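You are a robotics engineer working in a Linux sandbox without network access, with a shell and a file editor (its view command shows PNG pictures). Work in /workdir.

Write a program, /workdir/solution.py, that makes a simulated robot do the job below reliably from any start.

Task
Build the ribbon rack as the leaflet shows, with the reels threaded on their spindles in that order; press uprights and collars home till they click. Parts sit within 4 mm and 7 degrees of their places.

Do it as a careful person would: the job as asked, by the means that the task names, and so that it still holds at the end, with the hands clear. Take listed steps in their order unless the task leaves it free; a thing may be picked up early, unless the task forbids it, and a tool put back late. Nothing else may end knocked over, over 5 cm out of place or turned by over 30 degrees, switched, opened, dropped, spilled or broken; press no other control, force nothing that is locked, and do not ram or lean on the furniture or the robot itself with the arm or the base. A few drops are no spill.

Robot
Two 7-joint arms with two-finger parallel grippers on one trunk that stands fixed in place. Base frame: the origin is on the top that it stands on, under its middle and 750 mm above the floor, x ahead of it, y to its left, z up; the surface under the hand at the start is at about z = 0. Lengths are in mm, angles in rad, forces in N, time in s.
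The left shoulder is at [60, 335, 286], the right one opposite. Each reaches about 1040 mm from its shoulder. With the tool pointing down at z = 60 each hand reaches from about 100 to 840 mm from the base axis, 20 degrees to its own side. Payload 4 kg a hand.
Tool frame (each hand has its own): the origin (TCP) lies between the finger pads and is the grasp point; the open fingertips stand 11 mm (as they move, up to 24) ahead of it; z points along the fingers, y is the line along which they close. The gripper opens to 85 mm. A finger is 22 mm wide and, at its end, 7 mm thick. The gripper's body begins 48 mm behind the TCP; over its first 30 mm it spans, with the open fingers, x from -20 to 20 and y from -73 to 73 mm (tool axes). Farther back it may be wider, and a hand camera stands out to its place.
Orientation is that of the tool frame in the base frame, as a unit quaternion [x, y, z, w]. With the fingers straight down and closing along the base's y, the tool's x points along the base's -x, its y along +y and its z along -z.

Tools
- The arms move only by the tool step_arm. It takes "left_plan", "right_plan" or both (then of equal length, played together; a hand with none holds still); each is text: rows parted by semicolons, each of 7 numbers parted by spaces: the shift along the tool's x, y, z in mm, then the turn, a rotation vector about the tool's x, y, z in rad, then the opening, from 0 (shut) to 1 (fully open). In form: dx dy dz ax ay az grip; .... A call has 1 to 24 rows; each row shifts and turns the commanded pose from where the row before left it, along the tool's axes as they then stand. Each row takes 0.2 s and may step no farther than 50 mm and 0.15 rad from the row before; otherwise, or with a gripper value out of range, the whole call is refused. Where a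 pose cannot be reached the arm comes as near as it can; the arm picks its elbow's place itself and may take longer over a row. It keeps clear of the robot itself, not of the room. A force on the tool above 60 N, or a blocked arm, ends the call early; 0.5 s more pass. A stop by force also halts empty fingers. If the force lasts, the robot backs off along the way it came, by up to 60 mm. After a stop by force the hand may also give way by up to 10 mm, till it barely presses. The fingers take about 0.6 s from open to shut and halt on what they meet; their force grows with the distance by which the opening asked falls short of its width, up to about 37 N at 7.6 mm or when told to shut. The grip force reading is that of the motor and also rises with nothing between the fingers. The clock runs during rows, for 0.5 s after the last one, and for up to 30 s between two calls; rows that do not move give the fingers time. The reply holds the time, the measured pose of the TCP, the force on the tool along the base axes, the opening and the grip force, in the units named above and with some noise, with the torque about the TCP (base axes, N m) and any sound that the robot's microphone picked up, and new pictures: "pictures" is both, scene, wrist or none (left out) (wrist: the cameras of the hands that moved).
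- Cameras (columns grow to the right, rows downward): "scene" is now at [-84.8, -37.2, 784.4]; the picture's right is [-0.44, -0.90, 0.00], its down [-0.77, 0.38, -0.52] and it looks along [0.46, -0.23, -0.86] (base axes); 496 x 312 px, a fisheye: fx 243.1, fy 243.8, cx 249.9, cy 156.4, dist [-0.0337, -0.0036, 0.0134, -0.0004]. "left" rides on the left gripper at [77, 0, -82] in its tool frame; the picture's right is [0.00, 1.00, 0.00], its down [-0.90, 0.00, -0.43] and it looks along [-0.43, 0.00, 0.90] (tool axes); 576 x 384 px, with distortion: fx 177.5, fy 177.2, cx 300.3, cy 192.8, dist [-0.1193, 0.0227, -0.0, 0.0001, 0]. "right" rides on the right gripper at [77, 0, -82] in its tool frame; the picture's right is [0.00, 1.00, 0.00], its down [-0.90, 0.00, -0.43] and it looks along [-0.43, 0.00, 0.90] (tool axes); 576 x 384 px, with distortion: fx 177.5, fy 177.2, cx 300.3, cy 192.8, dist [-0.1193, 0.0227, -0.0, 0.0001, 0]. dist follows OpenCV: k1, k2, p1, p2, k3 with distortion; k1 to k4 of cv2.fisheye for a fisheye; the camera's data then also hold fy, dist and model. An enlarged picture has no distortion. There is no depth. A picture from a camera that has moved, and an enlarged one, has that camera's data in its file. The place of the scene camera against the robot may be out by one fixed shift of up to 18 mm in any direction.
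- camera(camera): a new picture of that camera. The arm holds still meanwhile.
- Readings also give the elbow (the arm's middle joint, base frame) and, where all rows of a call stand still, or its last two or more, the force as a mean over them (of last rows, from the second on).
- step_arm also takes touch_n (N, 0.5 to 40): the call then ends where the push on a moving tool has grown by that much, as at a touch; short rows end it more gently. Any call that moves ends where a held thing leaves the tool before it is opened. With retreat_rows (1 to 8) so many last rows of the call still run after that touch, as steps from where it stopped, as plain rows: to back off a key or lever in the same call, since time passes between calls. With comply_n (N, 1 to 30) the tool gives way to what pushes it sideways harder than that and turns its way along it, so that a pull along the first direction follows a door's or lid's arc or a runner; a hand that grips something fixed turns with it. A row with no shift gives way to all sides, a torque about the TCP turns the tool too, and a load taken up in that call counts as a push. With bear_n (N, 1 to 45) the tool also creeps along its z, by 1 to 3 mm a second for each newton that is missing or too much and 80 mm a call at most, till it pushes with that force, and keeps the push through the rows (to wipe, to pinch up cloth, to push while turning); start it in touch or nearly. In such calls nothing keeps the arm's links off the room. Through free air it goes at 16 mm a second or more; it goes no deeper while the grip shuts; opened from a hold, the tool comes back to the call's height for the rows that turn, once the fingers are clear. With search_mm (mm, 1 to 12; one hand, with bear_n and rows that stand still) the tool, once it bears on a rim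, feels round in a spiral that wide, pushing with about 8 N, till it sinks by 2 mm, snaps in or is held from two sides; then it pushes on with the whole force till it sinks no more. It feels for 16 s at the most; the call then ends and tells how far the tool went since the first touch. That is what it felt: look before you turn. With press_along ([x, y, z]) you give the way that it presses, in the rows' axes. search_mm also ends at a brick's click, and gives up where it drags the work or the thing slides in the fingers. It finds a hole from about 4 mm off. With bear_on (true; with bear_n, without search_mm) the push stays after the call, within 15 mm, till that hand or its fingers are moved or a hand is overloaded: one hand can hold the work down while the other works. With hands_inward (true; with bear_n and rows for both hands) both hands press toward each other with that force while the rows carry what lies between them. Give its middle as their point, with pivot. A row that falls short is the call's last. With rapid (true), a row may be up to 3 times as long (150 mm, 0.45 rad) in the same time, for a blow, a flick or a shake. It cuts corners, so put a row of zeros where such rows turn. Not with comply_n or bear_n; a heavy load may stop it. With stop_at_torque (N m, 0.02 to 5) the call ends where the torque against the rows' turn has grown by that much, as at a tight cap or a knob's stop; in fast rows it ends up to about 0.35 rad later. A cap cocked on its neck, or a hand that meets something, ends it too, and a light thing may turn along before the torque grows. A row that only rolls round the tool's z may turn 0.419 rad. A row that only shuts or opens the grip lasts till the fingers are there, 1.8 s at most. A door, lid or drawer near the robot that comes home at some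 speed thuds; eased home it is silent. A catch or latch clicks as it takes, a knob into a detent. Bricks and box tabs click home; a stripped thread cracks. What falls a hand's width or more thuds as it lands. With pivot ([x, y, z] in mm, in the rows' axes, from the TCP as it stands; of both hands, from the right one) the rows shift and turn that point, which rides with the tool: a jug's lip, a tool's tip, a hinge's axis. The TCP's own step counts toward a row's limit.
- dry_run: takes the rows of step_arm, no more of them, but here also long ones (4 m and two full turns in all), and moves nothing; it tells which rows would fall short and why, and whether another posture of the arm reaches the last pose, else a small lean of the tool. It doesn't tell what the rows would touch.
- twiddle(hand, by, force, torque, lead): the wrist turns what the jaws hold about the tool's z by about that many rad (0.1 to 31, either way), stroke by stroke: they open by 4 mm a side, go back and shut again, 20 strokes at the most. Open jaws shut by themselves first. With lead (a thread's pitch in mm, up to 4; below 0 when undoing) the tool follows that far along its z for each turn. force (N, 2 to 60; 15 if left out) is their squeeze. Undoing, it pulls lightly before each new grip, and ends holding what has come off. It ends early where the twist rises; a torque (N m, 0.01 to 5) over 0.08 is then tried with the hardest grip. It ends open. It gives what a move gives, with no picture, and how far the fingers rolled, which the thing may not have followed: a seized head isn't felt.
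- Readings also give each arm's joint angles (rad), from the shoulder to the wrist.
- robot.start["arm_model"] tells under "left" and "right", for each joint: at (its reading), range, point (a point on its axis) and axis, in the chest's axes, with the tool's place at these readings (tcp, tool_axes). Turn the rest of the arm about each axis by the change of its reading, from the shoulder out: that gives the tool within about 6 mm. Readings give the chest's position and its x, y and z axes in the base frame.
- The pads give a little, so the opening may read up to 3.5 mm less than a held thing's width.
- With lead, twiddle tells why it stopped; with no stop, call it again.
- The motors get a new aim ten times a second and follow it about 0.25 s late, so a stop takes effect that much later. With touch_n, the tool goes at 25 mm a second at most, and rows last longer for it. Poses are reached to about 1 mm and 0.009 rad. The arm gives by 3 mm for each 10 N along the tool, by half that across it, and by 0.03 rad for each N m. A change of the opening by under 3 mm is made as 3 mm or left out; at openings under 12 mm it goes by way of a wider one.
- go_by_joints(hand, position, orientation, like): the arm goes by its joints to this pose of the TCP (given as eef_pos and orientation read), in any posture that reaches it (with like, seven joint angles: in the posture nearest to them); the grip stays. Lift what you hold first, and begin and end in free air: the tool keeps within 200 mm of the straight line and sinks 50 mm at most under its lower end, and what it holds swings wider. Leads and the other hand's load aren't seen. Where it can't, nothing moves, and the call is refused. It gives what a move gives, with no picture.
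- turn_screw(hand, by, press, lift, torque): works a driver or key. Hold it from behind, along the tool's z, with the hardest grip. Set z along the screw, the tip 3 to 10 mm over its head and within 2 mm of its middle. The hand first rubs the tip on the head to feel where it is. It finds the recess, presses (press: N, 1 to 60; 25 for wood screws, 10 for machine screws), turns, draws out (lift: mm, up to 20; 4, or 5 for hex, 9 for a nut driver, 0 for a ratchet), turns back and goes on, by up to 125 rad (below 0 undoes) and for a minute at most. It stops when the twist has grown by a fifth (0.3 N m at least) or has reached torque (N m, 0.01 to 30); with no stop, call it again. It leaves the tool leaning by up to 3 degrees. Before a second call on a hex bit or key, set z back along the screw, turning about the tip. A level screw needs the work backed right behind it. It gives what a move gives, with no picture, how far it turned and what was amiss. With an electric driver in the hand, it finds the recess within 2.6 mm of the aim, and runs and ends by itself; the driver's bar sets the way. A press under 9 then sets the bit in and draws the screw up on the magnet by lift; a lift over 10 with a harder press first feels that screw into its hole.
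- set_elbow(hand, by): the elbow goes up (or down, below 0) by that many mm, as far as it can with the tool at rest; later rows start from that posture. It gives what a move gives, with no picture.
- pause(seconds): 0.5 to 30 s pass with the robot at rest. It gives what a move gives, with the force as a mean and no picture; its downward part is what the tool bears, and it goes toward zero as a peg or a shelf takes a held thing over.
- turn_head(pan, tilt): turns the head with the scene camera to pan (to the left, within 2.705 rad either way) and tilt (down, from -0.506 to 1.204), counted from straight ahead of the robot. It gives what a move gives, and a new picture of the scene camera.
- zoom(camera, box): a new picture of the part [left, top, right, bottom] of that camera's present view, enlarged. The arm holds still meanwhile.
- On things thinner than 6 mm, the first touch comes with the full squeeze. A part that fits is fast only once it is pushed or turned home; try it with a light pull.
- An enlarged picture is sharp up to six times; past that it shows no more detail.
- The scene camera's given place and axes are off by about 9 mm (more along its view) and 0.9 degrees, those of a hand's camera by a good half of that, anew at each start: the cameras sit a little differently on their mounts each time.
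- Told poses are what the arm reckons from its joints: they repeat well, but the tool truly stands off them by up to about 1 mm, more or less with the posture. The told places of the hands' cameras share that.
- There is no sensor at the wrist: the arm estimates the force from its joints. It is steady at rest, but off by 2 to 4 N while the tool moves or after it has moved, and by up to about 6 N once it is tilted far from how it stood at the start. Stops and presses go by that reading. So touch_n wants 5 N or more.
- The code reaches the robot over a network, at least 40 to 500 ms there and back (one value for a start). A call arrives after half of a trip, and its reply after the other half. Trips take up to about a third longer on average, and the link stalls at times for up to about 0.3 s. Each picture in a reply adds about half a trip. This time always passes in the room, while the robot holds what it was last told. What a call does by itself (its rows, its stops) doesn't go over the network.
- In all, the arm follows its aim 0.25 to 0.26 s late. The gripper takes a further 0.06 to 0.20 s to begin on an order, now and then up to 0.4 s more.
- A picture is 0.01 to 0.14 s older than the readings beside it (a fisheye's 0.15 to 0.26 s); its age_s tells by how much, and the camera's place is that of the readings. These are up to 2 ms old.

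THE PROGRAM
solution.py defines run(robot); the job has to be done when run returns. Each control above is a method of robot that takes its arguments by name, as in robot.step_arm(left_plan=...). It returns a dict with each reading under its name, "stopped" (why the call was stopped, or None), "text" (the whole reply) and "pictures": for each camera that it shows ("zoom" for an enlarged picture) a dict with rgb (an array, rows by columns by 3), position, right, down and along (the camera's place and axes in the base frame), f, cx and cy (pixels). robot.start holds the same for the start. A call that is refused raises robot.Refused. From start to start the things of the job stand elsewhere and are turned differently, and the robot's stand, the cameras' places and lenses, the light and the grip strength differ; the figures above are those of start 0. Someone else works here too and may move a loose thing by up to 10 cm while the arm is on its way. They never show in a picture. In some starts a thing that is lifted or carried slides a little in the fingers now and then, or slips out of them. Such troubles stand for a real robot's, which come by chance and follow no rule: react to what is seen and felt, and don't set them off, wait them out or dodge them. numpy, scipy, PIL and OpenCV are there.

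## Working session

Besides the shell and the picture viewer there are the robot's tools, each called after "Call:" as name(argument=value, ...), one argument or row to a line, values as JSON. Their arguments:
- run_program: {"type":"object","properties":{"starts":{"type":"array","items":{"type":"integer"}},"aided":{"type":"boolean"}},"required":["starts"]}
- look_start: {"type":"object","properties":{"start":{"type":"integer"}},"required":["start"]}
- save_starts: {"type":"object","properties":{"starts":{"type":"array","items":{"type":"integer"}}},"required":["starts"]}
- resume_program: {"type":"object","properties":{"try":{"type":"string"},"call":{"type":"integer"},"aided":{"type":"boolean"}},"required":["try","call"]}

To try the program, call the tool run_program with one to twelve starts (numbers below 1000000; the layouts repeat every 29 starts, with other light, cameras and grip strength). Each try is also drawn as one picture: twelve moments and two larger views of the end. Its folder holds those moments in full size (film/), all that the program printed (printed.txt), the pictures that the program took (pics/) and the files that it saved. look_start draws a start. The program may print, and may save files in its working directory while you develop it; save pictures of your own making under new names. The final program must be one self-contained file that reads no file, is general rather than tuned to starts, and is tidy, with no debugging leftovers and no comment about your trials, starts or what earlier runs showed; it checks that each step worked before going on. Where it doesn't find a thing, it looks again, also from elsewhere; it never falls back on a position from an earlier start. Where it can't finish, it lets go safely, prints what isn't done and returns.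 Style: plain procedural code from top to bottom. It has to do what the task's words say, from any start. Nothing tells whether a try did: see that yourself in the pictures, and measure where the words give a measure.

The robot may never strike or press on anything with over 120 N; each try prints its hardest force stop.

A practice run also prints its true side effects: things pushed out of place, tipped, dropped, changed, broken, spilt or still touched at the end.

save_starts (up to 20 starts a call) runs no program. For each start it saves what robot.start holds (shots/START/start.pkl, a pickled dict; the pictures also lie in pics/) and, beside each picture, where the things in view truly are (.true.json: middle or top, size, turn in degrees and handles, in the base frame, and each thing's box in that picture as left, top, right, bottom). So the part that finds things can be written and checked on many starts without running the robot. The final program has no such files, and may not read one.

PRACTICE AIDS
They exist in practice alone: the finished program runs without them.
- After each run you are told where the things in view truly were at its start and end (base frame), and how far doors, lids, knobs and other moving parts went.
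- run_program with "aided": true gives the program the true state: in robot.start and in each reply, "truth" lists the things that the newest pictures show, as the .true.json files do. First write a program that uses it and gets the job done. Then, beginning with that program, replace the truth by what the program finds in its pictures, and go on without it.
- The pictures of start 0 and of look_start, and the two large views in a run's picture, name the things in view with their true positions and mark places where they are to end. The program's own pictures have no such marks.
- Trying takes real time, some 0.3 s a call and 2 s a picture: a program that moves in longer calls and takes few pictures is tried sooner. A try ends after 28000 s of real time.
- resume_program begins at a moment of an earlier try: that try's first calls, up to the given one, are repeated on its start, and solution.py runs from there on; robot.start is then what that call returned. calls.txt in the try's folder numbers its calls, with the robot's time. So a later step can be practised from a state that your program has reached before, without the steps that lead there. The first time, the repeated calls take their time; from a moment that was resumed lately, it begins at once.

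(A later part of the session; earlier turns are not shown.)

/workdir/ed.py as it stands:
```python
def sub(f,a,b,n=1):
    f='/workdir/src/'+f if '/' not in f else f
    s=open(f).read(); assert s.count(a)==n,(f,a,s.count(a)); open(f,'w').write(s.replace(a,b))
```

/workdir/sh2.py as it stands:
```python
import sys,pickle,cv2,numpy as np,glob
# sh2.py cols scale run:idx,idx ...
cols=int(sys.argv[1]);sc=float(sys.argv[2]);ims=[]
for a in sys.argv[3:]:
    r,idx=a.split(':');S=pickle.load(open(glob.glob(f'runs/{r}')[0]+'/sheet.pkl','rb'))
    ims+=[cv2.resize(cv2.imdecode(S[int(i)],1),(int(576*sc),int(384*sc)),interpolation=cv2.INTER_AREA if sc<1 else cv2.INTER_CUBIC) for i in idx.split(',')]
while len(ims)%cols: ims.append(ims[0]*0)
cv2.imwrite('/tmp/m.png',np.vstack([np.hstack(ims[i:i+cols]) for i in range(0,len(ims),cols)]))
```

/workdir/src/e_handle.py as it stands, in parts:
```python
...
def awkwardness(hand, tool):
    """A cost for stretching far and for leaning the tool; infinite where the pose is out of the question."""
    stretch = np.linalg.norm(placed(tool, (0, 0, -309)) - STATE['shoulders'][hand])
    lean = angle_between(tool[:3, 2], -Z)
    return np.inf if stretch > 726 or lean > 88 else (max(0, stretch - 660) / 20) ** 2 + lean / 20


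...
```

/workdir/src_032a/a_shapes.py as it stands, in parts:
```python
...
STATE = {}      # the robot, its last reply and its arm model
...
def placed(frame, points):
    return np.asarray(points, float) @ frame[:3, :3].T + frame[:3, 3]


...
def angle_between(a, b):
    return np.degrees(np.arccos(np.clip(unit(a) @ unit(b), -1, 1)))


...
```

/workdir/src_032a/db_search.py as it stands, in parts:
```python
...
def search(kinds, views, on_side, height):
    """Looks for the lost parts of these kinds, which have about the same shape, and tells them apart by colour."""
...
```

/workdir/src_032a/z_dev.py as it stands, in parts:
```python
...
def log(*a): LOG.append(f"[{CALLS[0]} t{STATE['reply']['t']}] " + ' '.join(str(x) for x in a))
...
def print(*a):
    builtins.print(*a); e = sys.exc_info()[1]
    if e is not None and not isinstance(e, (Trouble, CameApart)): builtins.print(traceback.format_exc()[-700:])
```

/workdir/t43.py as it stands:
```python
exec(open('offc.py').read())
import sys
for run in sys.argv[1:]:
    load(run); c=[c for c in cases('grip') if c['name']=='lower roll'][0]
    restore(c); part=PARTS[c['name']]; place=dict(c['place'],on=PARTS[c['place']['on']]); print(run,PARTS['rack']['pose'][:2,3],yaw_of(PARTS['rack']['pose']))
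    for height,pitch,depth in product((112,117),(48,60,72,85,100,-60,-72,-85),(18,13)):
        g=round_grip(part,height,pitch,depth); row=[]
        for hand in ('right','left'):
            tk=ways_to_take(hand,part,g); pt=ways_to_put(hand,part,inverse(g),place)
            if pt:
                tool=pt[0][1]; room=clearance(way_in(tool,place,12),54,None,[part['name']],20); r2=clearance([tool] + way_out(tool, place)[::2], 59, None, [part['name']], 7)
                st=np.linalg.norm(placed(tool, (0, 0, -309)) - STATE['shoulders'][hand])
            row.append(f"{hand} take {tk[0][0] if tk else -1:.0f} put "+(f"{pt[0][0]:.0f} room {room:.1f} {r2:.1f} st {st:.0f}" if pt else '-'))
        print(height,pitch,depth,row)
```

Call:
run_program(
  starts=[116,43,128,124],
)

```text
start 116: the program ran to its end; ended at 1801 s after 911 calls; force stops 0; side effects: none; picture: runs/032_start116/film.png
truly, at the start (base frame, mm): ribbon rack base middle [455.0, -42.0, 12.0], turned 103.0 degrees; reel spindle middle [561.0, -292.0, 19.0], turned 32.0 degrees; narrow ribbon reel middle [454.0, 210.0, 18.0], turned 90.0 degrees; narrow ribbon reel middle [626.0, 296.0, 18.0], turned 90.0 degrees; narrow ribbon reel middle [540.0, 124.0, 18.0], turned 90.0 degrees; narrow ribbon reel middle [454.0, 296.0, 18.0], turned 90.0 degrees; narrow ribbon reel middle [658.0, 217.0, 18.0], turned 83.0 degrees; reel spindle middle [480.0, -215.0, 84.0], turned 90.0 degrees; wide ribbon reel middle [422.0, 124.0, 21.0], turned 167.0 degrees; wide ribbon reel middle [540.0, 296.0, 21.0], turned 90.0 degrees; wide ribbon reel middle [664.0, 16.0, 13.0], turned 145.0 degrees; wide ribbon reel middle [540.0, 210.0, 21.0], turned 90.0 degrees; guide bar middle [650.0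, -310.0, 24.0], turned 90.0 degrees; rack upright middle [483.0, -405.0, 69.0], turned 90.0 degrees; rack upright middle [483.0, -345.0, 69.0], turned 90.0 degrees; spindle collar middle [608.0, -401.0, 13.0], turned -90.0 degrees
truly, at the end (base frame, mm): ribbon rack base middle [455.0, -42.0, 12.0], turned 103.0 degrees; reel spindle middle [405.0, -52.0, 119.0], turned -167.0 degrees; narrow ribbon reel middle [414.0, -95.0, 118.0], turned -167.0 degrees; narrow ribbon reel middle [410.0, -75.0, 118.0], turned -167.0 degrees; narrow ribbon reel middle [405.0, -56.0, 118.0], turned -167.0 degrees; narrow ribbon reel middle [401.0, -36.0, 118.0], turned 13.0 degrees; narrow ribbon reel middle [396.0, -15.0, 118.0], turned 14.0 degrees; reel spindle middle [465.0, -38.0, 69.0], turned -168.0 degrees; wide ribbon reel middle [474.0, -78.0, 68.0], turned 12.0 degrees; wide ribbon reel middle [469.0, -54.0, 68.0], turned 12.0 degrees; wide ribbon reel middle [458.0, -4.0, 68.0], turned 12.0 degrees; guide bar middle [512.0, -28.0, 50.0], turned 103.0 degrees; rack upright middle [468.0, -107.0, 72.0], turned 103.0 degrees; rack upright middle [440.0, 22.0, 72.0], turned 102.0 degrees; spindle collar middle [393.0, 0.0, 119.0], turned -168.0 degrees; spindle collar middle [454.0, 14.0, 69.0], turned 12.0 degrees
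Looking again: the upright 2 slipped out.
Looking again: the upright 2 lies badly in the fingers.
Looking again: there is no way to carry the upright 2.
Looking again: the spindle 2 is not where it was.
Looking again: the tray is not where it was.
Looking again: the pink slipped out.
Looking again: the teal slipped out.
The rack is built.
cpu 189

start 43: the program ran to its end; ended at 1214 s after 642 calls; force stops 0; side effects: none; picture: runs/032_start43/film.png
truly, at the start (base frame, mm): ribbon rack base middle [483.0, -33.0, 12.0], turned 88.0 degrees; reel spindle middle [426.0, -463.0, 20.0], turned 126.0 degrees; narrow ribbon reel middle [384.0, 205.0, 10.0], turned -108.0 degrees; narrow ribbon reel middle [626.0, 296.0, 18.0], turned 90.0 degrees; narrow ribbon reel middle [527.0, 139.0, 18.0], turned -98.0 degrees; narrow ribbon reel middle [454.0, 296.0, 18.0], turned 90.0 degrees; narrow ribbon reel middle [626.0, 210.0, 18.0], turned 90.0 degrees; reel spindle middle [480.0, -215.0, 84.0], turned 90.0 degrees; wide ribbon reel middle [454.0, 124.0, 21.0], turned 90.0 degrees; wide ribbon reel middle [540.0, 296.0, 21.0], turned 90.0 degrees; wide ribbon reel middle [678.0, -27.0, 13.0], turned 121.0 degrees; wide ribbon reel middle [540.0, 210.0, 21.0], turned 90.0 degrees; guide bar middle [652.0, -384.0, 13.0], turned 41.0 degrees; rack upright middle [483.0, -405.0, 69.0], turned 90.0 degrees; rack upright middle [483.0, -345.0, 69.0], turned 90.0 degrees; spindle collar middle [714.0, -370.0, 5.0], turned -172.0 degrees
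truly, at the end (base frame, mm): ribbon rack base middle [482.0, -32.0, 12.0], turned 88.0 degrees; reel spindle middle [493.0, -32.0, 69.0], turned -3.0 degrees; narrow ribbon reel middle [429.0, -74.0, 118.0], turned -2.0 degrees; narrow ribbon reel middle [430.0, -54.0, 118.0], turned -2.0 degrees; narrow ribbon reel middle [431.0, -34.0, 118.0], turned 178.0 degrees; narrow ribbon reel middle [432.0, -14.0, 118.0], turned -2.0 degrees; narrow ribbon reel middle [433.0, 7.0, 118.0], turned -2.0 degrees; reel spindle middle [431.0, -31.0, 119.0], turned -2.0 degrees; wide ribbon reel middle [492.0, -73.0, 68.0], turned -3.0 degrees; wide ribbon reel middle [493.0, -48.0, 68.0], turned -3.0 degrees; wide ribbon reel middle [494.0, -22.0, 68.0], turned -3.0 degrees; wide ribbon reel middle [495.0, 4.0, 68.0], turned -3.0 degrees; guide bar middle [541.0, -35.0, 50.0], turned 88.0 degrees; rack upright middle [479.0, -98.0, 72.0], turned 88.0 degrees; rack upright middle [484.0, 34.0, 72.0], turned 88.0 degrees; spindle collar middle [496.0, 21.0, 69.0], turned 177.0 degrees
Looking again: the bar slipped out.
Looking again: the bar slipped out.
The rack is built.
cpu 131

start 128: the program ran to its end; ended at 978 s after 502 calls; force stops 0; side effects: none; picture: runs/032_start128/film.png
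truly, at the start (base frame, mm): ribbon rack base middle [458.0, -66.0, 12.0], turned 93.0 degrees; reel spindle middle [695.0, -340.0, 15.0], turned 116.0 degrees; narrow ribbon reel middle [454.0, 210.0, 18.0], turned 90.0 degrees; narrow ribbon reel middle [626.0, 296.0, 18.0], turned 90.0 degrees; narrow ribbon reel middle [540.0, 124.0, 18.0], turned 90.0 degrees; narrow ribbon reel middle [420.0, 292.0, 18.0], turned -178.0 degrees; narrow ribbon reel middle [676.0, 218.0, 16.0], turned 82.0 degrees; reel spindle middle [480.0, -215.0, 84.0], turned 90.0 degrees; wide ribbon reel middle [454.0, 124.0, 21.0], turned 90.0 degrees; wide ribbon reel middle [540.0, 296.0, 21.0], turned 90.0 degrees; wide ribbon reel middle [635.0, 14.0, 13.0], turned 99.0 degrees; wide ribbon reel middle [540.0, 210.0, 21.0], turned 90.0 degrees; guide bar middle [581.0, -407.0, 19.0], turned 143.0 degrees; rack upright middle [483.0, -405.0, 69.0], turned 90.0 degrees; rack upright middle [483.0, -345.0, 69.0], turned 90.0 degrees; spindle collar middle [596.0, -302.0, 13.0], turned -120.0 degrees
truly, at the end (base frame, mm): ribbon rack base middle [455.0, -65.0, 12.0], turned 93.0 degrees; reel spindle middle [467.0, -64.0, 69.0], turned 3.0 degrees; narrow ribbon reel middle [406.0, -109.0, 118.0], turned 3.0 degrees; narrow ribbon reel middle [405.0, -89.0, 118.0], turned 3.0 degrees; narrow ribbon reel middle [404.0, -70.0, 118.0], turned 3.0 degrees; narrow ribbon reel middle [403.0, -50.0, 118.0], turned -177.0 degrees; narrow ribbon reel middle [402.0, -28.0, 118.0], turned 3.0 degrees; reel spindle middle [404.0, -66.0, 119.0], turned 3.0 degrees; wide ribbon reel middle [469.0, -105.0, 68.0], turned -177.0 degrees; wide ribbon reel middle [468.0, -80.0, 68.0], turned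 -177.0 degrees; wide ribbon reel middle [467.0, -55.0, 68.0], turned -177.0 degrees; wide ribbon reel middle [465.0, -29.0, 68.0], turned -178.0 degrees; guide bar middle [513.0, -62.0, 50.0], turned 93.0 degrees; rack upright middle [458.0, -130.0, 72.0], turned 93.0 degrees; rack upright middle [451.0, 1.0, 72.0], turned 93.0 degrees; spindle collar middle [464.0, -11.0, 69.0], turned 3.0 degrees
The rack is built.
cpu 79

start 124: the program ran to its end; ended at 1058 s after 518 calls; force stops 0; side effects: none; picture: runs/032_start124/film.png
truly, at the start (base frame, mm): ribbon rack base middle [536.0, -65.0, 12.0], turned -169.0 degrees; reel spindle middle [594.0, -391.0, 14.0], turned -160.0 degrees; narrow ribbon reel middle [396.0, 197.0, 15.0], turned -90.0 degrees; narrow ribbon reel middle [626.0, 296.0, 18.0], turned 90.0 degrees; narrow ribbon reel middle [540.0, 124.0, 18.0], turned 90.0 degrees; narrow ribbon reel middle [454.0, 296.0, 18.0], turned 90.0 degrees; narrow ribbon reel middle [688.0, 199.0, 14.0], turned 106.0 degrees; reel spindle middle [480.0, -215.0, 84.0], turned 90.0 degrees; wide ribbon reel middle [398.0, 90.0, 17.0], turned -75.0 degrees; wide ribbon reel middle [540.0, 296.0, 21.0], turned 90.0 degrees; wide ribbon reel middle [705.0, -96.0, 13.0], turned 12.0 degrees; wide ribbon reel middle [547.0, 199.0, 21.0], turned -74.0 degrees; guide bar middle [442.0, -457.0, 8.0], turned 167.0 degrees; rack upright middle [483.0, -405.0, 69.0], turned 90.0 degrees; rack upright middle [483.0, -345.0, 69.0], turned 90.0 degrees; spindle collar middle [692.0, -398.0, 9.0], turned 72.0 degrees
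truly, at the end (base frame, mm): ribbon rack base middle [537.0, -68.0, 12.0], turned -169.0 degrees; reel spindle middle [534.0, -57.0, 69.0], turned -78.0 degrees; narrow ribbon reel middle [589.0, -109.0, 118.0], turned 101.0 degrees; narrow ribbon reel middle [569.0, -113.0, 118.0], turned -79.0 degrees; narrow ribbon reel middle [549.0, -117.0, 118.0], turned 101.0 degrees; narrow ribbon reel middle [530.0, -121.0, 118.0], turned 101.0 degrees; narrow ribbon reel middle [508.0, -125.0, 118.0], turned 101.0 degrees; reel spindle middle [546.0, -118.0, 119.0], turned 101.0 degrees; wide ribbon reel middle [574.0, -49.0, 68.0], turned 102.0 degrees; wide ribbon reel middle [549.0, -53.0, 68.0], turned -78.0 degrees; wide ribbon reel middle [525.0, -58.0, 68.0], turned 101.0 degrees; wide ribbon reel middle [499.0, -64.0, 68.0], turned 101.0 degrees; guide bar middle [525.0, -11.0, 50.0], turned 11.0 degrees; rack upright middle [601.0, -55.0, 72.0], turned -169.0 degrees; rack upright middle [472.0, -81.0, 72.0], turned -169.0 degrees; spindle collar middle [481.0, -67.0, 69.0], turned 99.0 degrees
The rack is built.
cpu 75
```

```bash
cd /workdir; grep -h "held.*roll\|grip case.*roll" runs/032*/log.txt | cut -c1-150; n=$(grep -n "grip case.*lower roll" runs/032_start128/log.txt | head -1 | cut -d: -f1); sed -n "$n,$((n+32))p" runs/032_start128/log.txt | sed 's/ q\[[^]]*\]//' | cut -c1-190; a=""; for r in 116 128 124; do a="$a 032_start$r:$(grep "held.*roll" runs/032_start$r/log.txt | awk '{print $4}' | sed -n '1p;$p' | paste -sd,)"; done; python3 sh2.py 3 0.8 $a
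```

```text
[584 t1164.3] grip case 268 upper roll right pitch 72 z 118 cpu 0.5
[594 t1184.1] fit 237 k271 c594 held upper roll 0.96 d[-0.7 -1.5 -2.2] r[ 0.2  3.7 -1.1] at [ 420.8 -128.   155.1]
[839 t1657.4] grip case 347 lower roll left pitch 85 z 118 cpu 10.9
[855 t1703.7] fit 303 k350 c855 held lower roll 0.96 d[ 3.5 -0.3 -6.5] r[ 3.8 -1.1  1.8] at [ 502.1 -109.   118.7]
[859 t1706.9] fit 305 k352 c859 held lower roll 0.96 d[1.  0.4 1.8] r[-0.9  0.1  0.4] at [ 495.3 -109.5  126.8]
[314 t645.8] grip case 97 upper roll right pitch 72 z 118 cpu 0.4
[324 t666.0] fit 89 k100 c324 held upper roll 0.96 d[ 1.5  0.9 -5.3] r[-1.1  2.2  0.2] at [ 623.4 -102.9  153.5]
[457 t938.5] grip case 133 lower roll right pitch 85 z 118 cpu 5.5
[467 t967.1] fit 118 k136 c467 held lower roll 0.96 d[ 1.3 -0.3 -6.6] r[-0.7  2.6  0. ] at [606.1 -27.8 117.6]
[300 t590.4] grip case 98 upper roll right pitch 72 z 118 cpu 0.4
[310 t609.9] fit 90 k101 c310 held upper roll 0.97 d[-1.8 -2.3 -6.9] r[ 2.2 -0.5 -0.8] at [ 406.2 -143.4  152.8]
[447 t874.3] grip case 135 lower roll right pitch 85 z 118 cpu 4.6
[456 t897.5] fit 120 k138 c456 held lower roll 0.96 d[ 0.2 -1.6 -7.4] r[ 2.9 -1.9  0.8] at [ 484.  -139.8  115.7]
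[320 t586.0] grip case 98 upper roll right pitch 72 z 118 cpu 0.5
[329 t604.4] fit 90 k101 c329 held upper roll 0.93 d[-1.5 -0.8 -7.6] r[ 3.1  0.  -0.8] at [ 426.5 -105.   150.5]
[461 t843.2] grip case 134 lower roll left pitch 60 z 75 cpu 18.8
[476 t894.9] fit 119 k137 c476 held lower roll 0.92 d[-1.5 -1.  -4.5] r[0.9 1.5 0.4] at [ 503.2 -109.   119.4]
[447 t874.3] grip case 135 lower roll right pitch 85 z 118 cpu 4.6
  448 step_arm right 3r  t881.0 p[479.3, -276.3, 195.5] e[-0.  -0.6 -0.9] F[-1.5, 0.6, -0.1] w65.6 
  449 step_arm right 12r  t884.4 p[479.0, -353.3, 132.6] e[-0.3 -0.7 -0.7] F[-0.2, 0.7, -0.3] w65.6 
[450 t884.4] fit 118 k136 c450 rest tray 0.87 d[-1.1 -1.4 -0. ] r[-0.   0.   0.1] at [ 538.5 -311.1   -0.2]
[450 t884.4] fit 119 k137 c450 rest lower roll 0.86 d[-0.2  0.2  0. ] r[ 0.4  0.3 -0. ] at [ 477.9 -278.2    9.1]
  451 step_arm right 2r  t886.0 p[478.3, -319.9, 129.6] e[-0.5  0.  -0.1] F[0.6, 0.7, -0.5] w65.6 
  452 step_arm right 12r {'touch_n': 6.0} t889.1 p[477.9, -285.6, 126.7] e[-0.8 -0.6  0. ] F[2.3, 0.5, -1.5] w65.6 
  453 step_arm right 3r  t890.7 p[477.9, -285.8, 126.7] e[-0.8 -0.8  0. ] F[2.3, 0.3, -1.2] w53.7 
  454 step_arm right 6r  t892.6 p[478.3, -285.8, 156.0] e[-0.4 -0.8 -0.7] F[1.4, 0.7, -1.5] w53.7 
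  455 step_arm right 20r  t897.5 p[481.3, -20.6, 129.7] e[-0.3 -0.4 -0.3] F[-2.0, -0.5, -1.3] w53.7 
[456 t897.5] fit 120 k138 c456 held lower roll 0.96 d[ 0.2 -1.6 -7.4] r[ 2.9 -1.9  0.8] at [ 484.  -139.8  115.7]
[457 t897.5] fit 121 k139 c457 rest rack 0.82 d[-0.2 -0.4 -0.1] r[-0.2  0.  -0.1] at [455.  -64.8  -0. ]
  458 step_arm right 1r  t899.8 p[482.7, -18.2, 131.3] e[-0.7 -0.1  0.2] F[-1.8, 0.9, -1.1] w53.7 
  459 step_arm right 1r  t900.7 p[484.4, -18.2, 130.5] e[ 1.  -0.1 -0.6] F[-2.0, -0.2, -0.9] w53.7 
  460 step_arm right 20r {'touch_n': 6} t905.4 p[469.6, -19.2, 76.2] e[ 0.  -0.4  0.1] F[-0.8, -1.1, 1.0] w53.7 
  461 step_arm right 3r  t907.0 p[469.6, -19.3, 75.0] e[ 0.  -0.5 -1.1] F[-0.6, -0.5, 0.4] w59.5 
  462 step_arm right 6r  t908.9 p[500.3, -10.5, 125.5] e[-0.5 -0.6 -1. ] F[-0.8, -0.2, -0.5] w59.5 
[463 t908.9] fit 122 k140 c463 rest rack 0.83 d[-0.2 -0.2 -0.1] r[-0.1  0.1  0.2] at [454.8 -65.   -0.2]
[464 t908.9] fit 123 k141 c464 rest lower roll 0.94 d[-0.3 -0.3 -0.1] r[ 0.   0.  -0.4] at [ 470.  -139.    68.7]
[464 t908.9] grip case 142 bar right pitch 90 z 0 cpu 5.1
  465 step_arm right 3r  t916.8 p[500.3, -10.6, 125.6] e[-0.5 -0.7 -0.9] F[-0.6, -0.2, -0.1] w19.7 
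  466 step_arm right 15r  t920.5 p[589.9, -414.3, 106.5] e[-0.3 -0.3 -0.9] F[-0.2, -0.9, -0.6] w19.7 
[467 t920.5] fit 124 k143 c467 rest bar 0.80 d[ 0.1 -1.   0.4] r[ 0.  -0.   0.6] at [ 580.9 -407.6   18.6]
  468 step_arm right 2r  t922.2 p[586.3, -412.5, 72.2] e[-0.3 -0.4 -0.9] F[-1.7, -0.4, 0.7] w19.7 
  469 step_arm right 12r {'touch_n': 6.0} t925.3 p[582.2, -409.4, 37.6] e[-0.8 -0.1 -0.8] F[0.0, 0.2, -0.4] w19.7 
  470 step_arm right 3r  t926.9 p[582.5, -409.6, 37.9] e[-0.5 -0.3 -0.5] F[0.1, -0.1, -0.4] w7.5 
  471 step_arm right 6r  t928.8 p[582.1, -409.8, 67.8] e[-0.9 -0.5 -0.6] F[-0.6, -1.1, -1.1] w7.5 
  472 step_arm right 19r  t933.8 p[531.7, -60.8, 106.7] e[-1.2 -0.2 -0.4] F[-1.7, 0.2, -1.1] w7.5 
  473 step_arm right 1r  t934.9 p[533.8, -60.6, 106.4] e[ 0.9 -0.  -0.7] F[-1.4, 1.0, -1.4] w7.5 
[474 t934.9] fit 125 k144 c474 held bar 0.88 d[0.6 0.3 1.9] r[ 0.9  0.1 -0.7] at [524.5 -60.8  91. ]
[475 t934.9] fit 126 k145 c475 rest rack 0.84 d[-0.1  0.4  0.3] r[-0.   0.1 -0.1] at [454.6 -64.6   0.1]
  476 step_arm right 1r  t936.7 p[533.1, -60.2, 105.3] e[ 0.8  0.1 -0. ] F[-1.2, 0.6, -1.3] w7.5 
  477 step_arm right 1r  t937.7 p[532.1, -60.5, 105.3] e[-0.2 -0.2 -0. ] F[-1.2, 0.3, -1.3] w7.5 
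```

View /tmp/m.png

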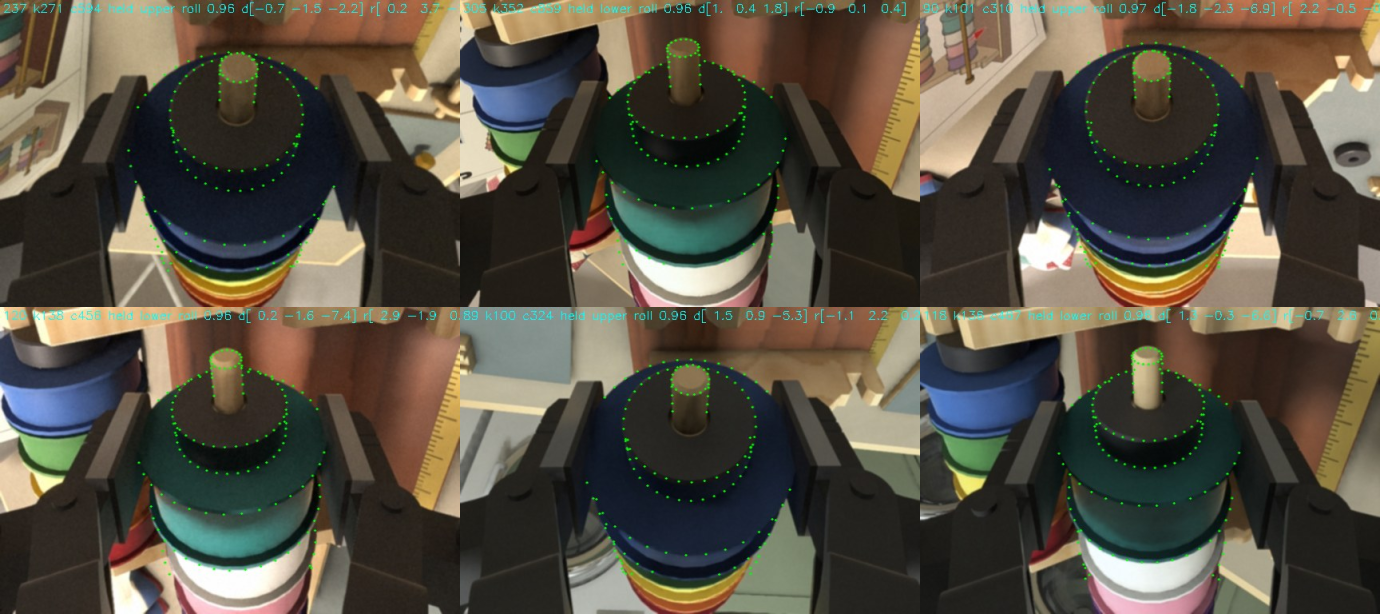

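```bash
cd /workdir; python3 - <<'E'
exec(open('/tmp/e3.py').read())
sub('e_handle.py',"""    stretch = np.linalg.norm(placed(tool, (0, 0, -309)) - STATE['shoulders'][hand])
    lean = angle_between(tool[:3, 2], -Z)
    return np.inf if stretch > 726 or lean > 88 else""","""    wrist, lean = placed(tool, (0, 0, -309)), angle_between(tool[:3, 2], -Z)
    stretch = np.linalg.norm(wrist - STATE['shoulders'][hand])
    return np.inf if stretch > 726 or lean > 93 or wrist[2] < 108 else""")
E
sed -i 's/product((112,117),(48,60,72,85,100,-60,-72,-85),(18,13))/product((112,117,31),(85,90),(18,13,9))/' t43.py
python3 t43.py 031_start130 031_start137 > /tmp/a0 & python3 t43.py 031_start126 026_start45 > /tmp/a1; wait; cat /tmp/a0 /tmp/a1
```

```text
031_start130 [482.16 -31.32] 87.46732146195275
112 85 18 ['right take 5 put -', 'left take 5 put -']
112 85 13 ['right take 5 put 27 room 3.9 2.6 st 698', 'left take 5 put 22 room 3.9 2.6 st 671']
112 85 9 ['right take 5 put 11 room 6.2 5.2 st 700', 'left take 5 put 6 room 6.2 5.2 st 673']
112 90 18 ['right take 6 put 25 room 2.9 2.9 st 700', 'left take 8 put 25 room 2.9 2.9 st 700']
112 90 13 ['right take 6 put 20 room 4.3 3.1 st 684', 'left take 8 put 19 room 4.3 3.1 st 683']
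112 90 9 ['right take 6 put 6 room 6.4 5.7 st 686', 'left take 8 put 6 room 6.4 5.7 st 686']
117 85 18 ['right take 5 put -', 'left take 5 put -']
117 85 13 ['right take 5 put 24 room 4.3 3.0 st 701', 'left take 5 put 18 room 4.3 3.0 st 669']
117 85 9 ['right take 5 put 13 room 4.9 5.1 st 703', 'left take 5 put 7 room 4.9 5.1 st 671']
117 90 18 ['right take 6 put -', 'left take 8 put -']
117 90 13 ['right take 6 put 20 room 4.3 3.1 st 686', 'left take 8 put 19 room 4.3 3.1 st 681']
117 90 9 ['right take 6 put 7 room 6.4 5.8 st 688', 'left take 8 put 6 room 6.4 5.8 st 683']
31 85 18 ['right take -1 put -', 'left take -1 put -']
31 85 13 ['right take -1 put 17 room 3.6 3.3 st 676', 'left take -1 put -']
31 85 9 ['right take -1 put 9 room 4.5 4.3 st 659', 'left take -1 put -']
31 90 18 ['right take -1 put -', 'left take -1 put -']
31 90 13 ['right take -1 put 19 room 4.1 2.9 st 645', 'left take -1 put -']
31 90 9 ['right take -1 put 5 room 5.2 5.2 st 647', 'left take -1 put -']
031_start137 [496.39 -57.05] 83.9709910239326
112 85 18 ['right take 5 put -', 'left take 7 put -']
112 85 13 ['right take 5 put 27 room 3.3 2.4 st 694', 'left take 7 put 29 room 3.3 2.4 st 702']
112 85 9 ['right take 5 put 13 room 5.6 4.7 st 696', 'left take 7 put 15 room 5.6 4.7 st 704']
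112 90 18 ['right take 5 put 24 room 2.9 2.9 st 696', 'left take -1 put -']
112 90 13 ['right take 5 put 23 room 3.8 2.6 st 680', 'left take -1 put -']
112 90 9 ['right take 5 put 7 room 5.8 5.2 st 682', 'left take -1 put -']
117 85 18 ['right take 5 put -', 'left take 7 put -']
117 85 13 ['right take 5 put 28 room 3.7 2.5 st 697', 'left take 7 put 29 room 3.7 2.5 st 700']
117 85 9 ['right take 5 put 12 room 4.9 5.1 st 699', 'left take 7 put 13 room 4.9 5.1 st 702']
117 90 18 ['right take 5 put -', 'left take 8 put -']
117 90 13 ['right take 5 put 23 room 3.8 2.6 st 682', 'left take 8 put -']
117 90 9 ['right take 5 put 8 room 5.9 5.2 st 684', 'left take 8 put -']
31 85 18 ['right take -1 put -', 'left take -1 put -']
31 85 13 ['right take -1 put 16 room 3.6 3.3 st 672', 'left take -1 put -']
31 85 9 ['right take -1 put 10 room 4.5 4.6 st 674', 'left take -1 put -']
31 90 18 ['right take -1 put -', 'left take -1 put -']
31 90 13 ['right take -1 put 22 room 3.6 2.5 st 640', 'left take -1 put -']
31 90 9 ['right take -1 put 5 room 5.2 5.1 st 642', 'left take -1 put -']
031_start126 [530.6  -56.44] 85.38708929757598
112 85 18 ['right take 5 put -', 'left take 5 put -']
112 85 13 ['right take 5 put -', 'left take 5 put -']
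112 85 9 ['right take 5 put -', 'left take 5 put -']
112 90 18 ['right take 6 put -', 'left take 7 put -']
112 90 13 ['right take 6 put -', 'left take 14 put -']
112 90 9 ['right take 6 put -', 'left take 14 put -']
117 85 18 ['right take 5 put -', 'left take 5 put -']
117 85 13 ['right take 5 put -', 'left take 5 put -']
117 85 9 ['right take 5 put -', 'left take 5 put -']
117 90 18 ['right take 6 put -', 'left take 6 put -']
117 90 13 ['right take 6 put -', 'left take 14 put -']
117 90 9 ['right take 6 put -', 'left take 14 put -']
31 85 18 ['right take -1 put -', 'left take -1 put -']
31 85 13 ['right take -1 put 23 room 3.6 3.3 st 706', 'left take -1 put -']
31 85 9 ['right take -1 put 16 room 4.5 3.7 st 688', 'left take -1 put -']
31 90 18 ['right take -1 put -', 'left take -1 put -']
31 90 13 ['right take -1 put 25 room 3.5 2.3 st 675', 'left take -1 put -']
31 90 9 ['right take -1 put 8 room 5.2 5.0 st 677', 'left take -1 put -']
026_start45 [511.92 -28.56] 90.63567308001893
112 85 18 ['right take 5 put -', 'left take 5 put -']
112 85 13 ['right take 5 put -', 'left take 5 put 25 room 3.5 2.6 st 689']
112 85 9 ['right take 5 put -', 'left take 6 put 11 room 5.7 4.8 st 691']
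112 90 18 ['right take 5 put -', 'left take 10 put -']
112 90 13 ['right take 5 put -', 'left take 10 put 27 room 3.9 2.7 st 702']
112 90 9 ['right take 5 put -', 'left take 11 put 12 room 5.9 5.4 st 704']
117 85 18 ['right take 5 put -', 'left take 5 put -']
117 85 13 ['right take 5 put -', 'left take 5 put 24 room 3.9 2.6 st 687']
117 85 9 ['right take 5 put -', 'left take 5 put 10 room 4.9 5.1 st 689']
117 90 18 ['right take 5 put -', 'left take 8 put -']
117 90 13 ['right take 5 put -', 'left take 8 put 26 room 3.9 2.8 st 700']
117 90 9 ['right take 5 put -', 'left take 8 put 11 room 5.9 5.4 st 702']
31 85 18 ['right take -1 put -', 'left take -1 put -']
31 85 13 ['right take -1 put 37 room 2.6 1.4 st 690', 'left take -1 put -']
31 85 9 ['right take -1 put 15 room 4.5 4.1 st 693', 'left take -1 put -']
31 90 18 ['right take -1 put -', 'left take -1 put -']
31 90 13 ['right take -1 put 23 room 3.8 2.6 st 680', 'left take -1 put -']
31 90 9 ['right take -1 put 7 room 5.2 5.2 st 682', 'left take -1 put -']
```

```bash
cd /workdir; cat > t44.py <<'E'
import glob,re,numpy as np
rows=[]
for f in sorted(glob.glob('runs/0[23]*/log.txt')):
    first=None
    for l in open(f):
        m=re.search(r'grip case \d+ (\w+ roll)',l)
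        if m: first=m.group(1)
        m=re.search(r'held (\w+ roll) (\S+) d\[([^\]]*)\] r\[([^\]]*)\]',l)
        if m and first:
            first=None; d=np.array(m.group(3).split(),float); r=np.array(m.group(4).split(),float); rows.append((np.linalg.norm(d),f[5:-8],m.group(1),m.group(2),d,r))
print(len(rows),np.percentile([r[0] for r in rows],[50,80,90,95]))
for r in sorted(rows,key=lambda r:-r[0])[:22]: print(*r[1:])
E
python3 t44.py
```

```text
167 [  4.49666543  10.0297285   56.13302415 201.6810951 ]
027_start3 upper roll 0.92 [-182.1 -160.7 -149.2] [ 46.1  81.1 -40.1]
027_start3 lower roll 0.92 [-169.7 -160.1  -90.1] [   2.2  -22.9 -161.5]
027_start9 upper roll 0.91 [-134.9  160.  -130.5] [   8.8    4.  -166.3]
027_start43 upper roll 0.93 [  52.3 -172.6 -148.9] [89.6  9.8 13.5]
027_start7 upper roll 0.91 [  73.6 -161.7 -149.2] [ 86.4 -28.1 -18.7]
027_start1 upper roll 0.92 [  66.3 -158.9 -149.5] [90.2 -8.2  7.9]
027_start10 upper roll 0.90 [   7.4 -148.3 -150.2] [90.1  8.3 14.9]
027_start11 upper roll 0.90 [ 126.1  -71.3 -150.4] [ 68.1  59.9 -17.9]
027_start9 lower roll 0.96 [ -66.4 -155.5 -114.7] [-19.3 125.7 126.1]
027_start10 lower roll 0.91 [ -70.7 -142.1 -114.2] [67.2 74.6 78.9]
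027_start11 lower roll 0.92 [  80.2 -132.1 -116.2] [105.3 -25.6 -99. ]
027_start1 lower roll 0.85 [ -11.2 -142.5 -116.9] [ 83.9 -34.6 -20.7]
027_start7 lower roll 0.94 [  48.8 -139.2  -90.8] [-17.8 -35.5 -35.4]
027_start43 lower roll 0.86 [ -16.6 -148.8  -72.9] [ -67.9    2.6 -155.7]
022_start13 lower roll 0.35 [ 6.8 60.7  7.8] [-14.4   0.2  22.1]
026_start34 lower roll 0.47 [ 2.  60.6  6.1] [-21.8  -4.2  12.6]
022_start5 lower roll 0.49 [ 2.  59.6  6.9] [-13.6  -0.6  20.8]
021_start3 lower roll 0.72 [-53.   -1.9  -7.3] [ -1.8 -10.6  14.5]
021_start8 upper roll 0.73 [-47.6 -10.5  -3.1] [-6.8 18.4 -8.1]
029_start18 upper roll 0.70 [ 20.1   3.2 -20.4] [-2.2 11.8  0.5]
020_start2 upper roll 0.71 [  9.2  -9.5 -25.1] [17.8  0.5  7.1]
024_start22 lower roll 0.82 [-11.3 -15.3 -12.4] [ 5.6  1.8 -4. ]
```

```bash
cd /workdir; sed -i 's/\[:22\]/[22:42]/' t44.py; python3 t44.py; for r in 022_start13 026_start34 022_start5; do echo == $r; n=$(grep -n "grip case.*lower roll" runs/$r/log.txt | head -1 | cut -d: -f1); sed -n "$n,$((n+24))p" runs/$r/log.txt | sed 's/ q\[[^]]*\]//; s/ e\[[^]]*\]//' | cut -c1-170 | grep -v "w8\|w6[56]"; done; python3 sh2.py 3 0.8 $(for r in 022_start13 026_start34 022_start5; do echo $r:$(grep "held lower roll" runs/$r/log.txt | awk '{print $4}' | head -1); done)
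```

```text
167 [  4.49666543  10.0297285   56.13302415 201.6810951 ]
030_start4 upper roll 0.89 [ -2.1 -12.   -8.3] [ 2.6 -1.  -0.1]
020_start5 lower roll 0.86 [-7.9 -1.  -9.4] [ 2.3  0.5 -2.3]
028_start4 upper roll 0.90 [ -0.6  -2.6 -11.9] [ 3.5  0.1 -0.3]
028_start16 upper roll 0.88 [  2.8  -3.1 -10.9] [2.5 0.5 2.2]
024_start22 upper roll 0.88 [  0.2  -2.4 -11.2] [ 4.   1.6 -0.2]
026_start45 upper roll 0.91 [  0.4  -1.8 -10.8] [ 3.5  1.8 -0.1]
024_start20 lower roll 0.92 [-6.7 -0.3 -8.6] [ 2.9  3.5 -2.4]
022_start14 upper roll 0.92 [  0.2  -1.1 -10.8] [ 3.9 -0.2  0.2]
030_start11 lower roll 0.89 [  1.3  -1.5 -10.6] [ 3.8  0.9 -0. ]
020_start10 lower roll 0.93 [-5.1 -1.1 -9.4] [ 3.6  2.9 -1.6]
020_start8 lower roll 0.86 [ 5.  -4.6 -7.5] [-0.7  2.  -1.8]
024_start28 upper roll 0.88 [-0.7 -2.5 -9.7] [ 3.5 -0.3 -0.5]
029_start6 upper roll 0.88 [-1.9 -0.1 -9.8] [ 1.8 -3.1 -0.4]
026_start46 upper roll 0.88 [ 0.1 -2.3 -9.7] [ 3.   1.5 -0.3]
022_start6 lower roll 0.84 [-0.9  6.7 -7.3] [ 1.7 -2.1 -2.3]
024_start30 lower roll 0.93 [-4.6 -1.7 -7.8] [ 2.9  1.2 -1.5]
024_start30 upper roll 0.93 [-2.5 -0.6 -8.8] [ 2.4  0.6 -2.2]
022_start6 upper roll 0.91 [-2.1  1.  -8.4] [-0.  -2.3 -1. ]
028_start4 lower roll 0.95 [-3.  -0.8 -8. ] [ 3.1  0.8 -1.2]
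029_start6 lower roll 0.82 [ 3.1  2.1 -7.6] [-0.2 -3.4  0.7]
== 022_start13
[485 t917.6] grip case 154 lower roll left pitch 48 z 66 cpu 12.8
  486 step_arm right 12r  t933.7 p[439.4, -559.8, 344.8] F[0.3, 1.5, -1.0] w12.4 
  487 go_by_joints right 1r  t934.6 p[439.5, -559.5, 344.8] F[2.1, -0.2, -0.2] w12.4 
[492 t946.3] fit 132 k155 c492 rest tray 0.95 d[ 0.4  1.1 -0.1] r[-0.  -0.   0.1] at [ 540.5 -308.8   -0.1]
[492 t946.3] fit 133 k156 c492 rest lower roll 0.90 d[-0.5  0.6  0. ] r[ 0.1  0.3 -0. ] at [ 479.  -274.8    8.8]
  495 step_arm left 3r  t952.3 p[483.3, -266.9, 74.2] F[0.7, 1.1, 1.3] w53.6 
  496 step_arm left 6r  t954.2 p[483.2, -267.0, 104.4] F[0.4, -0.1, -1.7] w53.6 
  497 step_arm left 20r  t959.2 p[518.3, -168.2, 178.6] F[1.5, 0.3, -0.6] w53.6 
  498 step_arm left 19r  t963.6 p[552.6, -70.3, 128.4] F[0.7, 1.0, -0.5] w53.6 
  499 step_arm left 1r  t964.5 p[552.2, -71.7, 129.5] F[0.2, 0.2, -1.5] w53.6 
[501 t964.5] fit 134 k157 c501 held lower roll 0.35 d[ 6.8 60.7  7.8] r[-14.4   0.2  22.1] at [554.7 -77.2 131.9]
[502 t964.5] fit 135 k158 c502 rest rack 0.92 d[0.2 0.6 0.1] r[ 0.1  0.1 -0.3] at [520.6 -63.2   0.1]
  503 step_arm left 1r  t968.5 p[553.9, -70.7, 131.6] F[-0.3, 0.6, -1.2] w53.6 
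  504 step_arm left 1r  t969.3 p[556.3, -69.9, 132.7] F[0.9, 0.6, -0.8] w53.6 
  505 step_arm left 20r {'touch_n': 6} t973.9 p[541.6, -70.2, 76.9] F[1.4, 0.8, -0.1] w53.6 
  506 step_arm left 3r  t975.4 p[541.6, -70.2, 76.9] F[1.6, 0.8, 0.9] w59.6 
  507 step_arm left 6r  t977.2 p[575.0, -29.7, 105.2] F[1.1, -0.3, 0.1] w59.6 
[508 t977.2] fit 136 k159 c508 rest rack 0.80 d[ 0.2 -0.4  0.3] r[-0.  -0.  -0.1] at [520.8 -63.6   0.4]
[509 t977.2] fit 137 k160 c509 rest lower roll 0.81 d[-1.8  0.7 -0.1] r[-0.1 -0.  -0.8] at [ 532.9 -137.    69.2]
== 026_start34
[477 t889.7] grip case 133 lower roll left pitch 48 z 66 cpu 12.9
  478 step_arm right 12r  t906.0 p[438.3, -560.8, 345.1] F[-1.9, 1.7, 0.3] w12.4 
  479 step_arm right 1r  t906.8 p[440.4, -559.0, 344.9] F[-1.2, -1.4, 0.9] w12.4 
  480 go_by_joints right 1r  t907.8 p[440.4, -560.4, 344.7] F[-2.0, -0.5, -0.1] w12.4 
[485 t919.5] fit 116 k134 c485 rest tray 0.97 d[ 0.6  0.  -0.2] r[0.  0.  0.3] at [ 539.9 -309.7   -0.4]
[485 t919.5] fit 117 k135 c485 rest lower roll 0.96 d[-0.1  0.5 -0. ] r[-0.5  0.  -0. ] at [ 480.2 -275.7    8.5]
  488 step_arm left 3r  t925.4 p[475.1, -266.9, 74.1] F[-1.2, 1.3, -0.6] w53.6 
  489 step_arm left 6r  t927.3 p[474.7, -266.2, 104.6] F[-0.8, 1.7, -2.2] w53.6 
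  490 step_arm left 19r  t932.1 p[513.2, -169.7, 204.9] F[-0.7, -0.7, -1.1] w53.6 
  491 step_arm left 19r  t936.5 p[557.8, -57.8, 129.0] F[1.2, -1.5, 0.2] w53.6 
[493 t936.5] fit 118 k136 c493 held lower roll 0.47 d[ 2.  60.6  6.1] r[-21.8  -4.2  12.6] at [559.5 -63.5 129.1]
[494 t936.5] fit 119 k137 c494 rest rack 0.00 d[0. 0. 0.] r[0. 0. 0.] at [524.5 -53.    0.1]
[494 t936.5] TROUBLE the rack is not where it was
  495 step_arm left 14r  t945.8 p[549.6, 130.0, 74.6] F[-1.1, -0.8, 0.4] w53.6 
  496 step_arm left 1r  t946.6 p[549.7, 127.8, 75.3] F[-1.1, 0.3, -0.2] w53.6 
[498 t946.6] fit 120 k138 c498 held lower roll 0.37 d[ 3.7 56.1 -9.3] r[-24.3  -1.6  -2. ] at [552.  165.9  57.6]
  499 step_arm left 2r  t950.1 p[550.1, 175.3, 81.9] F[0.7, 0.0, -1.5] w53.6 
  500 step_arm left 12r {'touch_n': 6.0} t953.2 p[550.1, 175.1, 49.3] F[-0.7, 0.8, 0.0] w53.6 
  501 step_arm left 3r  t954.7 p[550.1, 175.2, 49.5] F[-0.6, 0.6, 1.1] w59.6 
== 022_start5
[542 t1105.1] grip case 185 lower roll left pitch 48 z 66 cpu 14.5
  543 step_arm right 12r  t1123.0 p[439.1, -560.2, 345.0] F[-1.9, -0.7, 1.7] w12.1 
  544 go_by_joints right 1r  t1124.2 p[439.3, -559.7, 345.1] F[-1.5, -0.4, 1.8] w12.1 
[549 t1136.4] fit 158 k186 c549 rest tray 0.93 d[-0.1 -1.1 -0.1] r[ 0.  -0.   0.4] at [ 539.6 -309.5   -0.2]
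[549 t1136.4] fit 159 k187 c549 rest lower roll 0.92 d[-0.9  1.4 -0. ] r[-0.2  0.1 -0. ] at [ 479.1 -275.9    8.8]
  552 step_arm left 3r  t1143.0 p[474.4, -266.9, 74.3] F[0.7, 0.1, -0.7] w53.9 
  553 step_arm left 6r  t1145.2 p[474.1, -266.9, 105.3] F[-0.2, 0.8, -2.2] w53.9 
  554 step_arm left 19r  t1150.2 p[517.0, -162.3, 204.6] F[-0.9, 0.0, -1.3] w53.9 
  555 step_arm left 18r  t1154.6 p[559.3, -57.2, 129.4] F[-0.6, 0.8, 0.7] w53.9 
  556 step_arm left 1r  t1155.6 p[559.3, -57.7, 129.4] F[0.4, 0.8, -0.4] w53.9 
[558 t1155.6] fit 160 k188 c558 held lower roll 0.49 d[ 2.  59.6  6.9] r[-13.6  -0.6  20.8] at [560.9 -64.4 130.4]
[559 t1155.6] fit 161 k189 c559 rest rack 0.86 d[ 1.4 -0.5  0. ] r[-0.2 -0.1 -0.2] at [527.4 -52.4   0.1]
  560 step_arm left 1r  t1161.2 p[562.1, -55.9, 134.7] F[0.3, 1.0, 0.6] w53.9 
[561 t1161.2] fit 162 k190 c561 held lower roll 0.94 d[2.9 1.5 2.9] r[-0.9 -1.2  0.6] at [ 561.6 -122.5  126.8]
[562 t1161.2] fit 163 k191 c562 rest rack 0.86 d[0.  0.2 0.1] r[-0.  0. -0.] at [527.5 -52.2   0.2]
  563 step_arm left 1r  t1163.8 p[560.4, -57.6, 132.3] F[-1.8, 2.1, 1.4] w53.9 
  564 step_arm left 1r  t1164.8 p[562.1, -57.4, 133.2] F[-0.2, 1.9, -0.5] w53.9 
  565 step_arm left 19r {'touch_n': 6} t1169.6 p[546.9, -58.3, 78.7] F[-3.5, -0.2, 1.5] w53.9 
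  566 step_arm left 3r  t1171.2 p[548.2, -58.2, 78.8] F[-1.3, 1.1, 1.7] w58.7 
```

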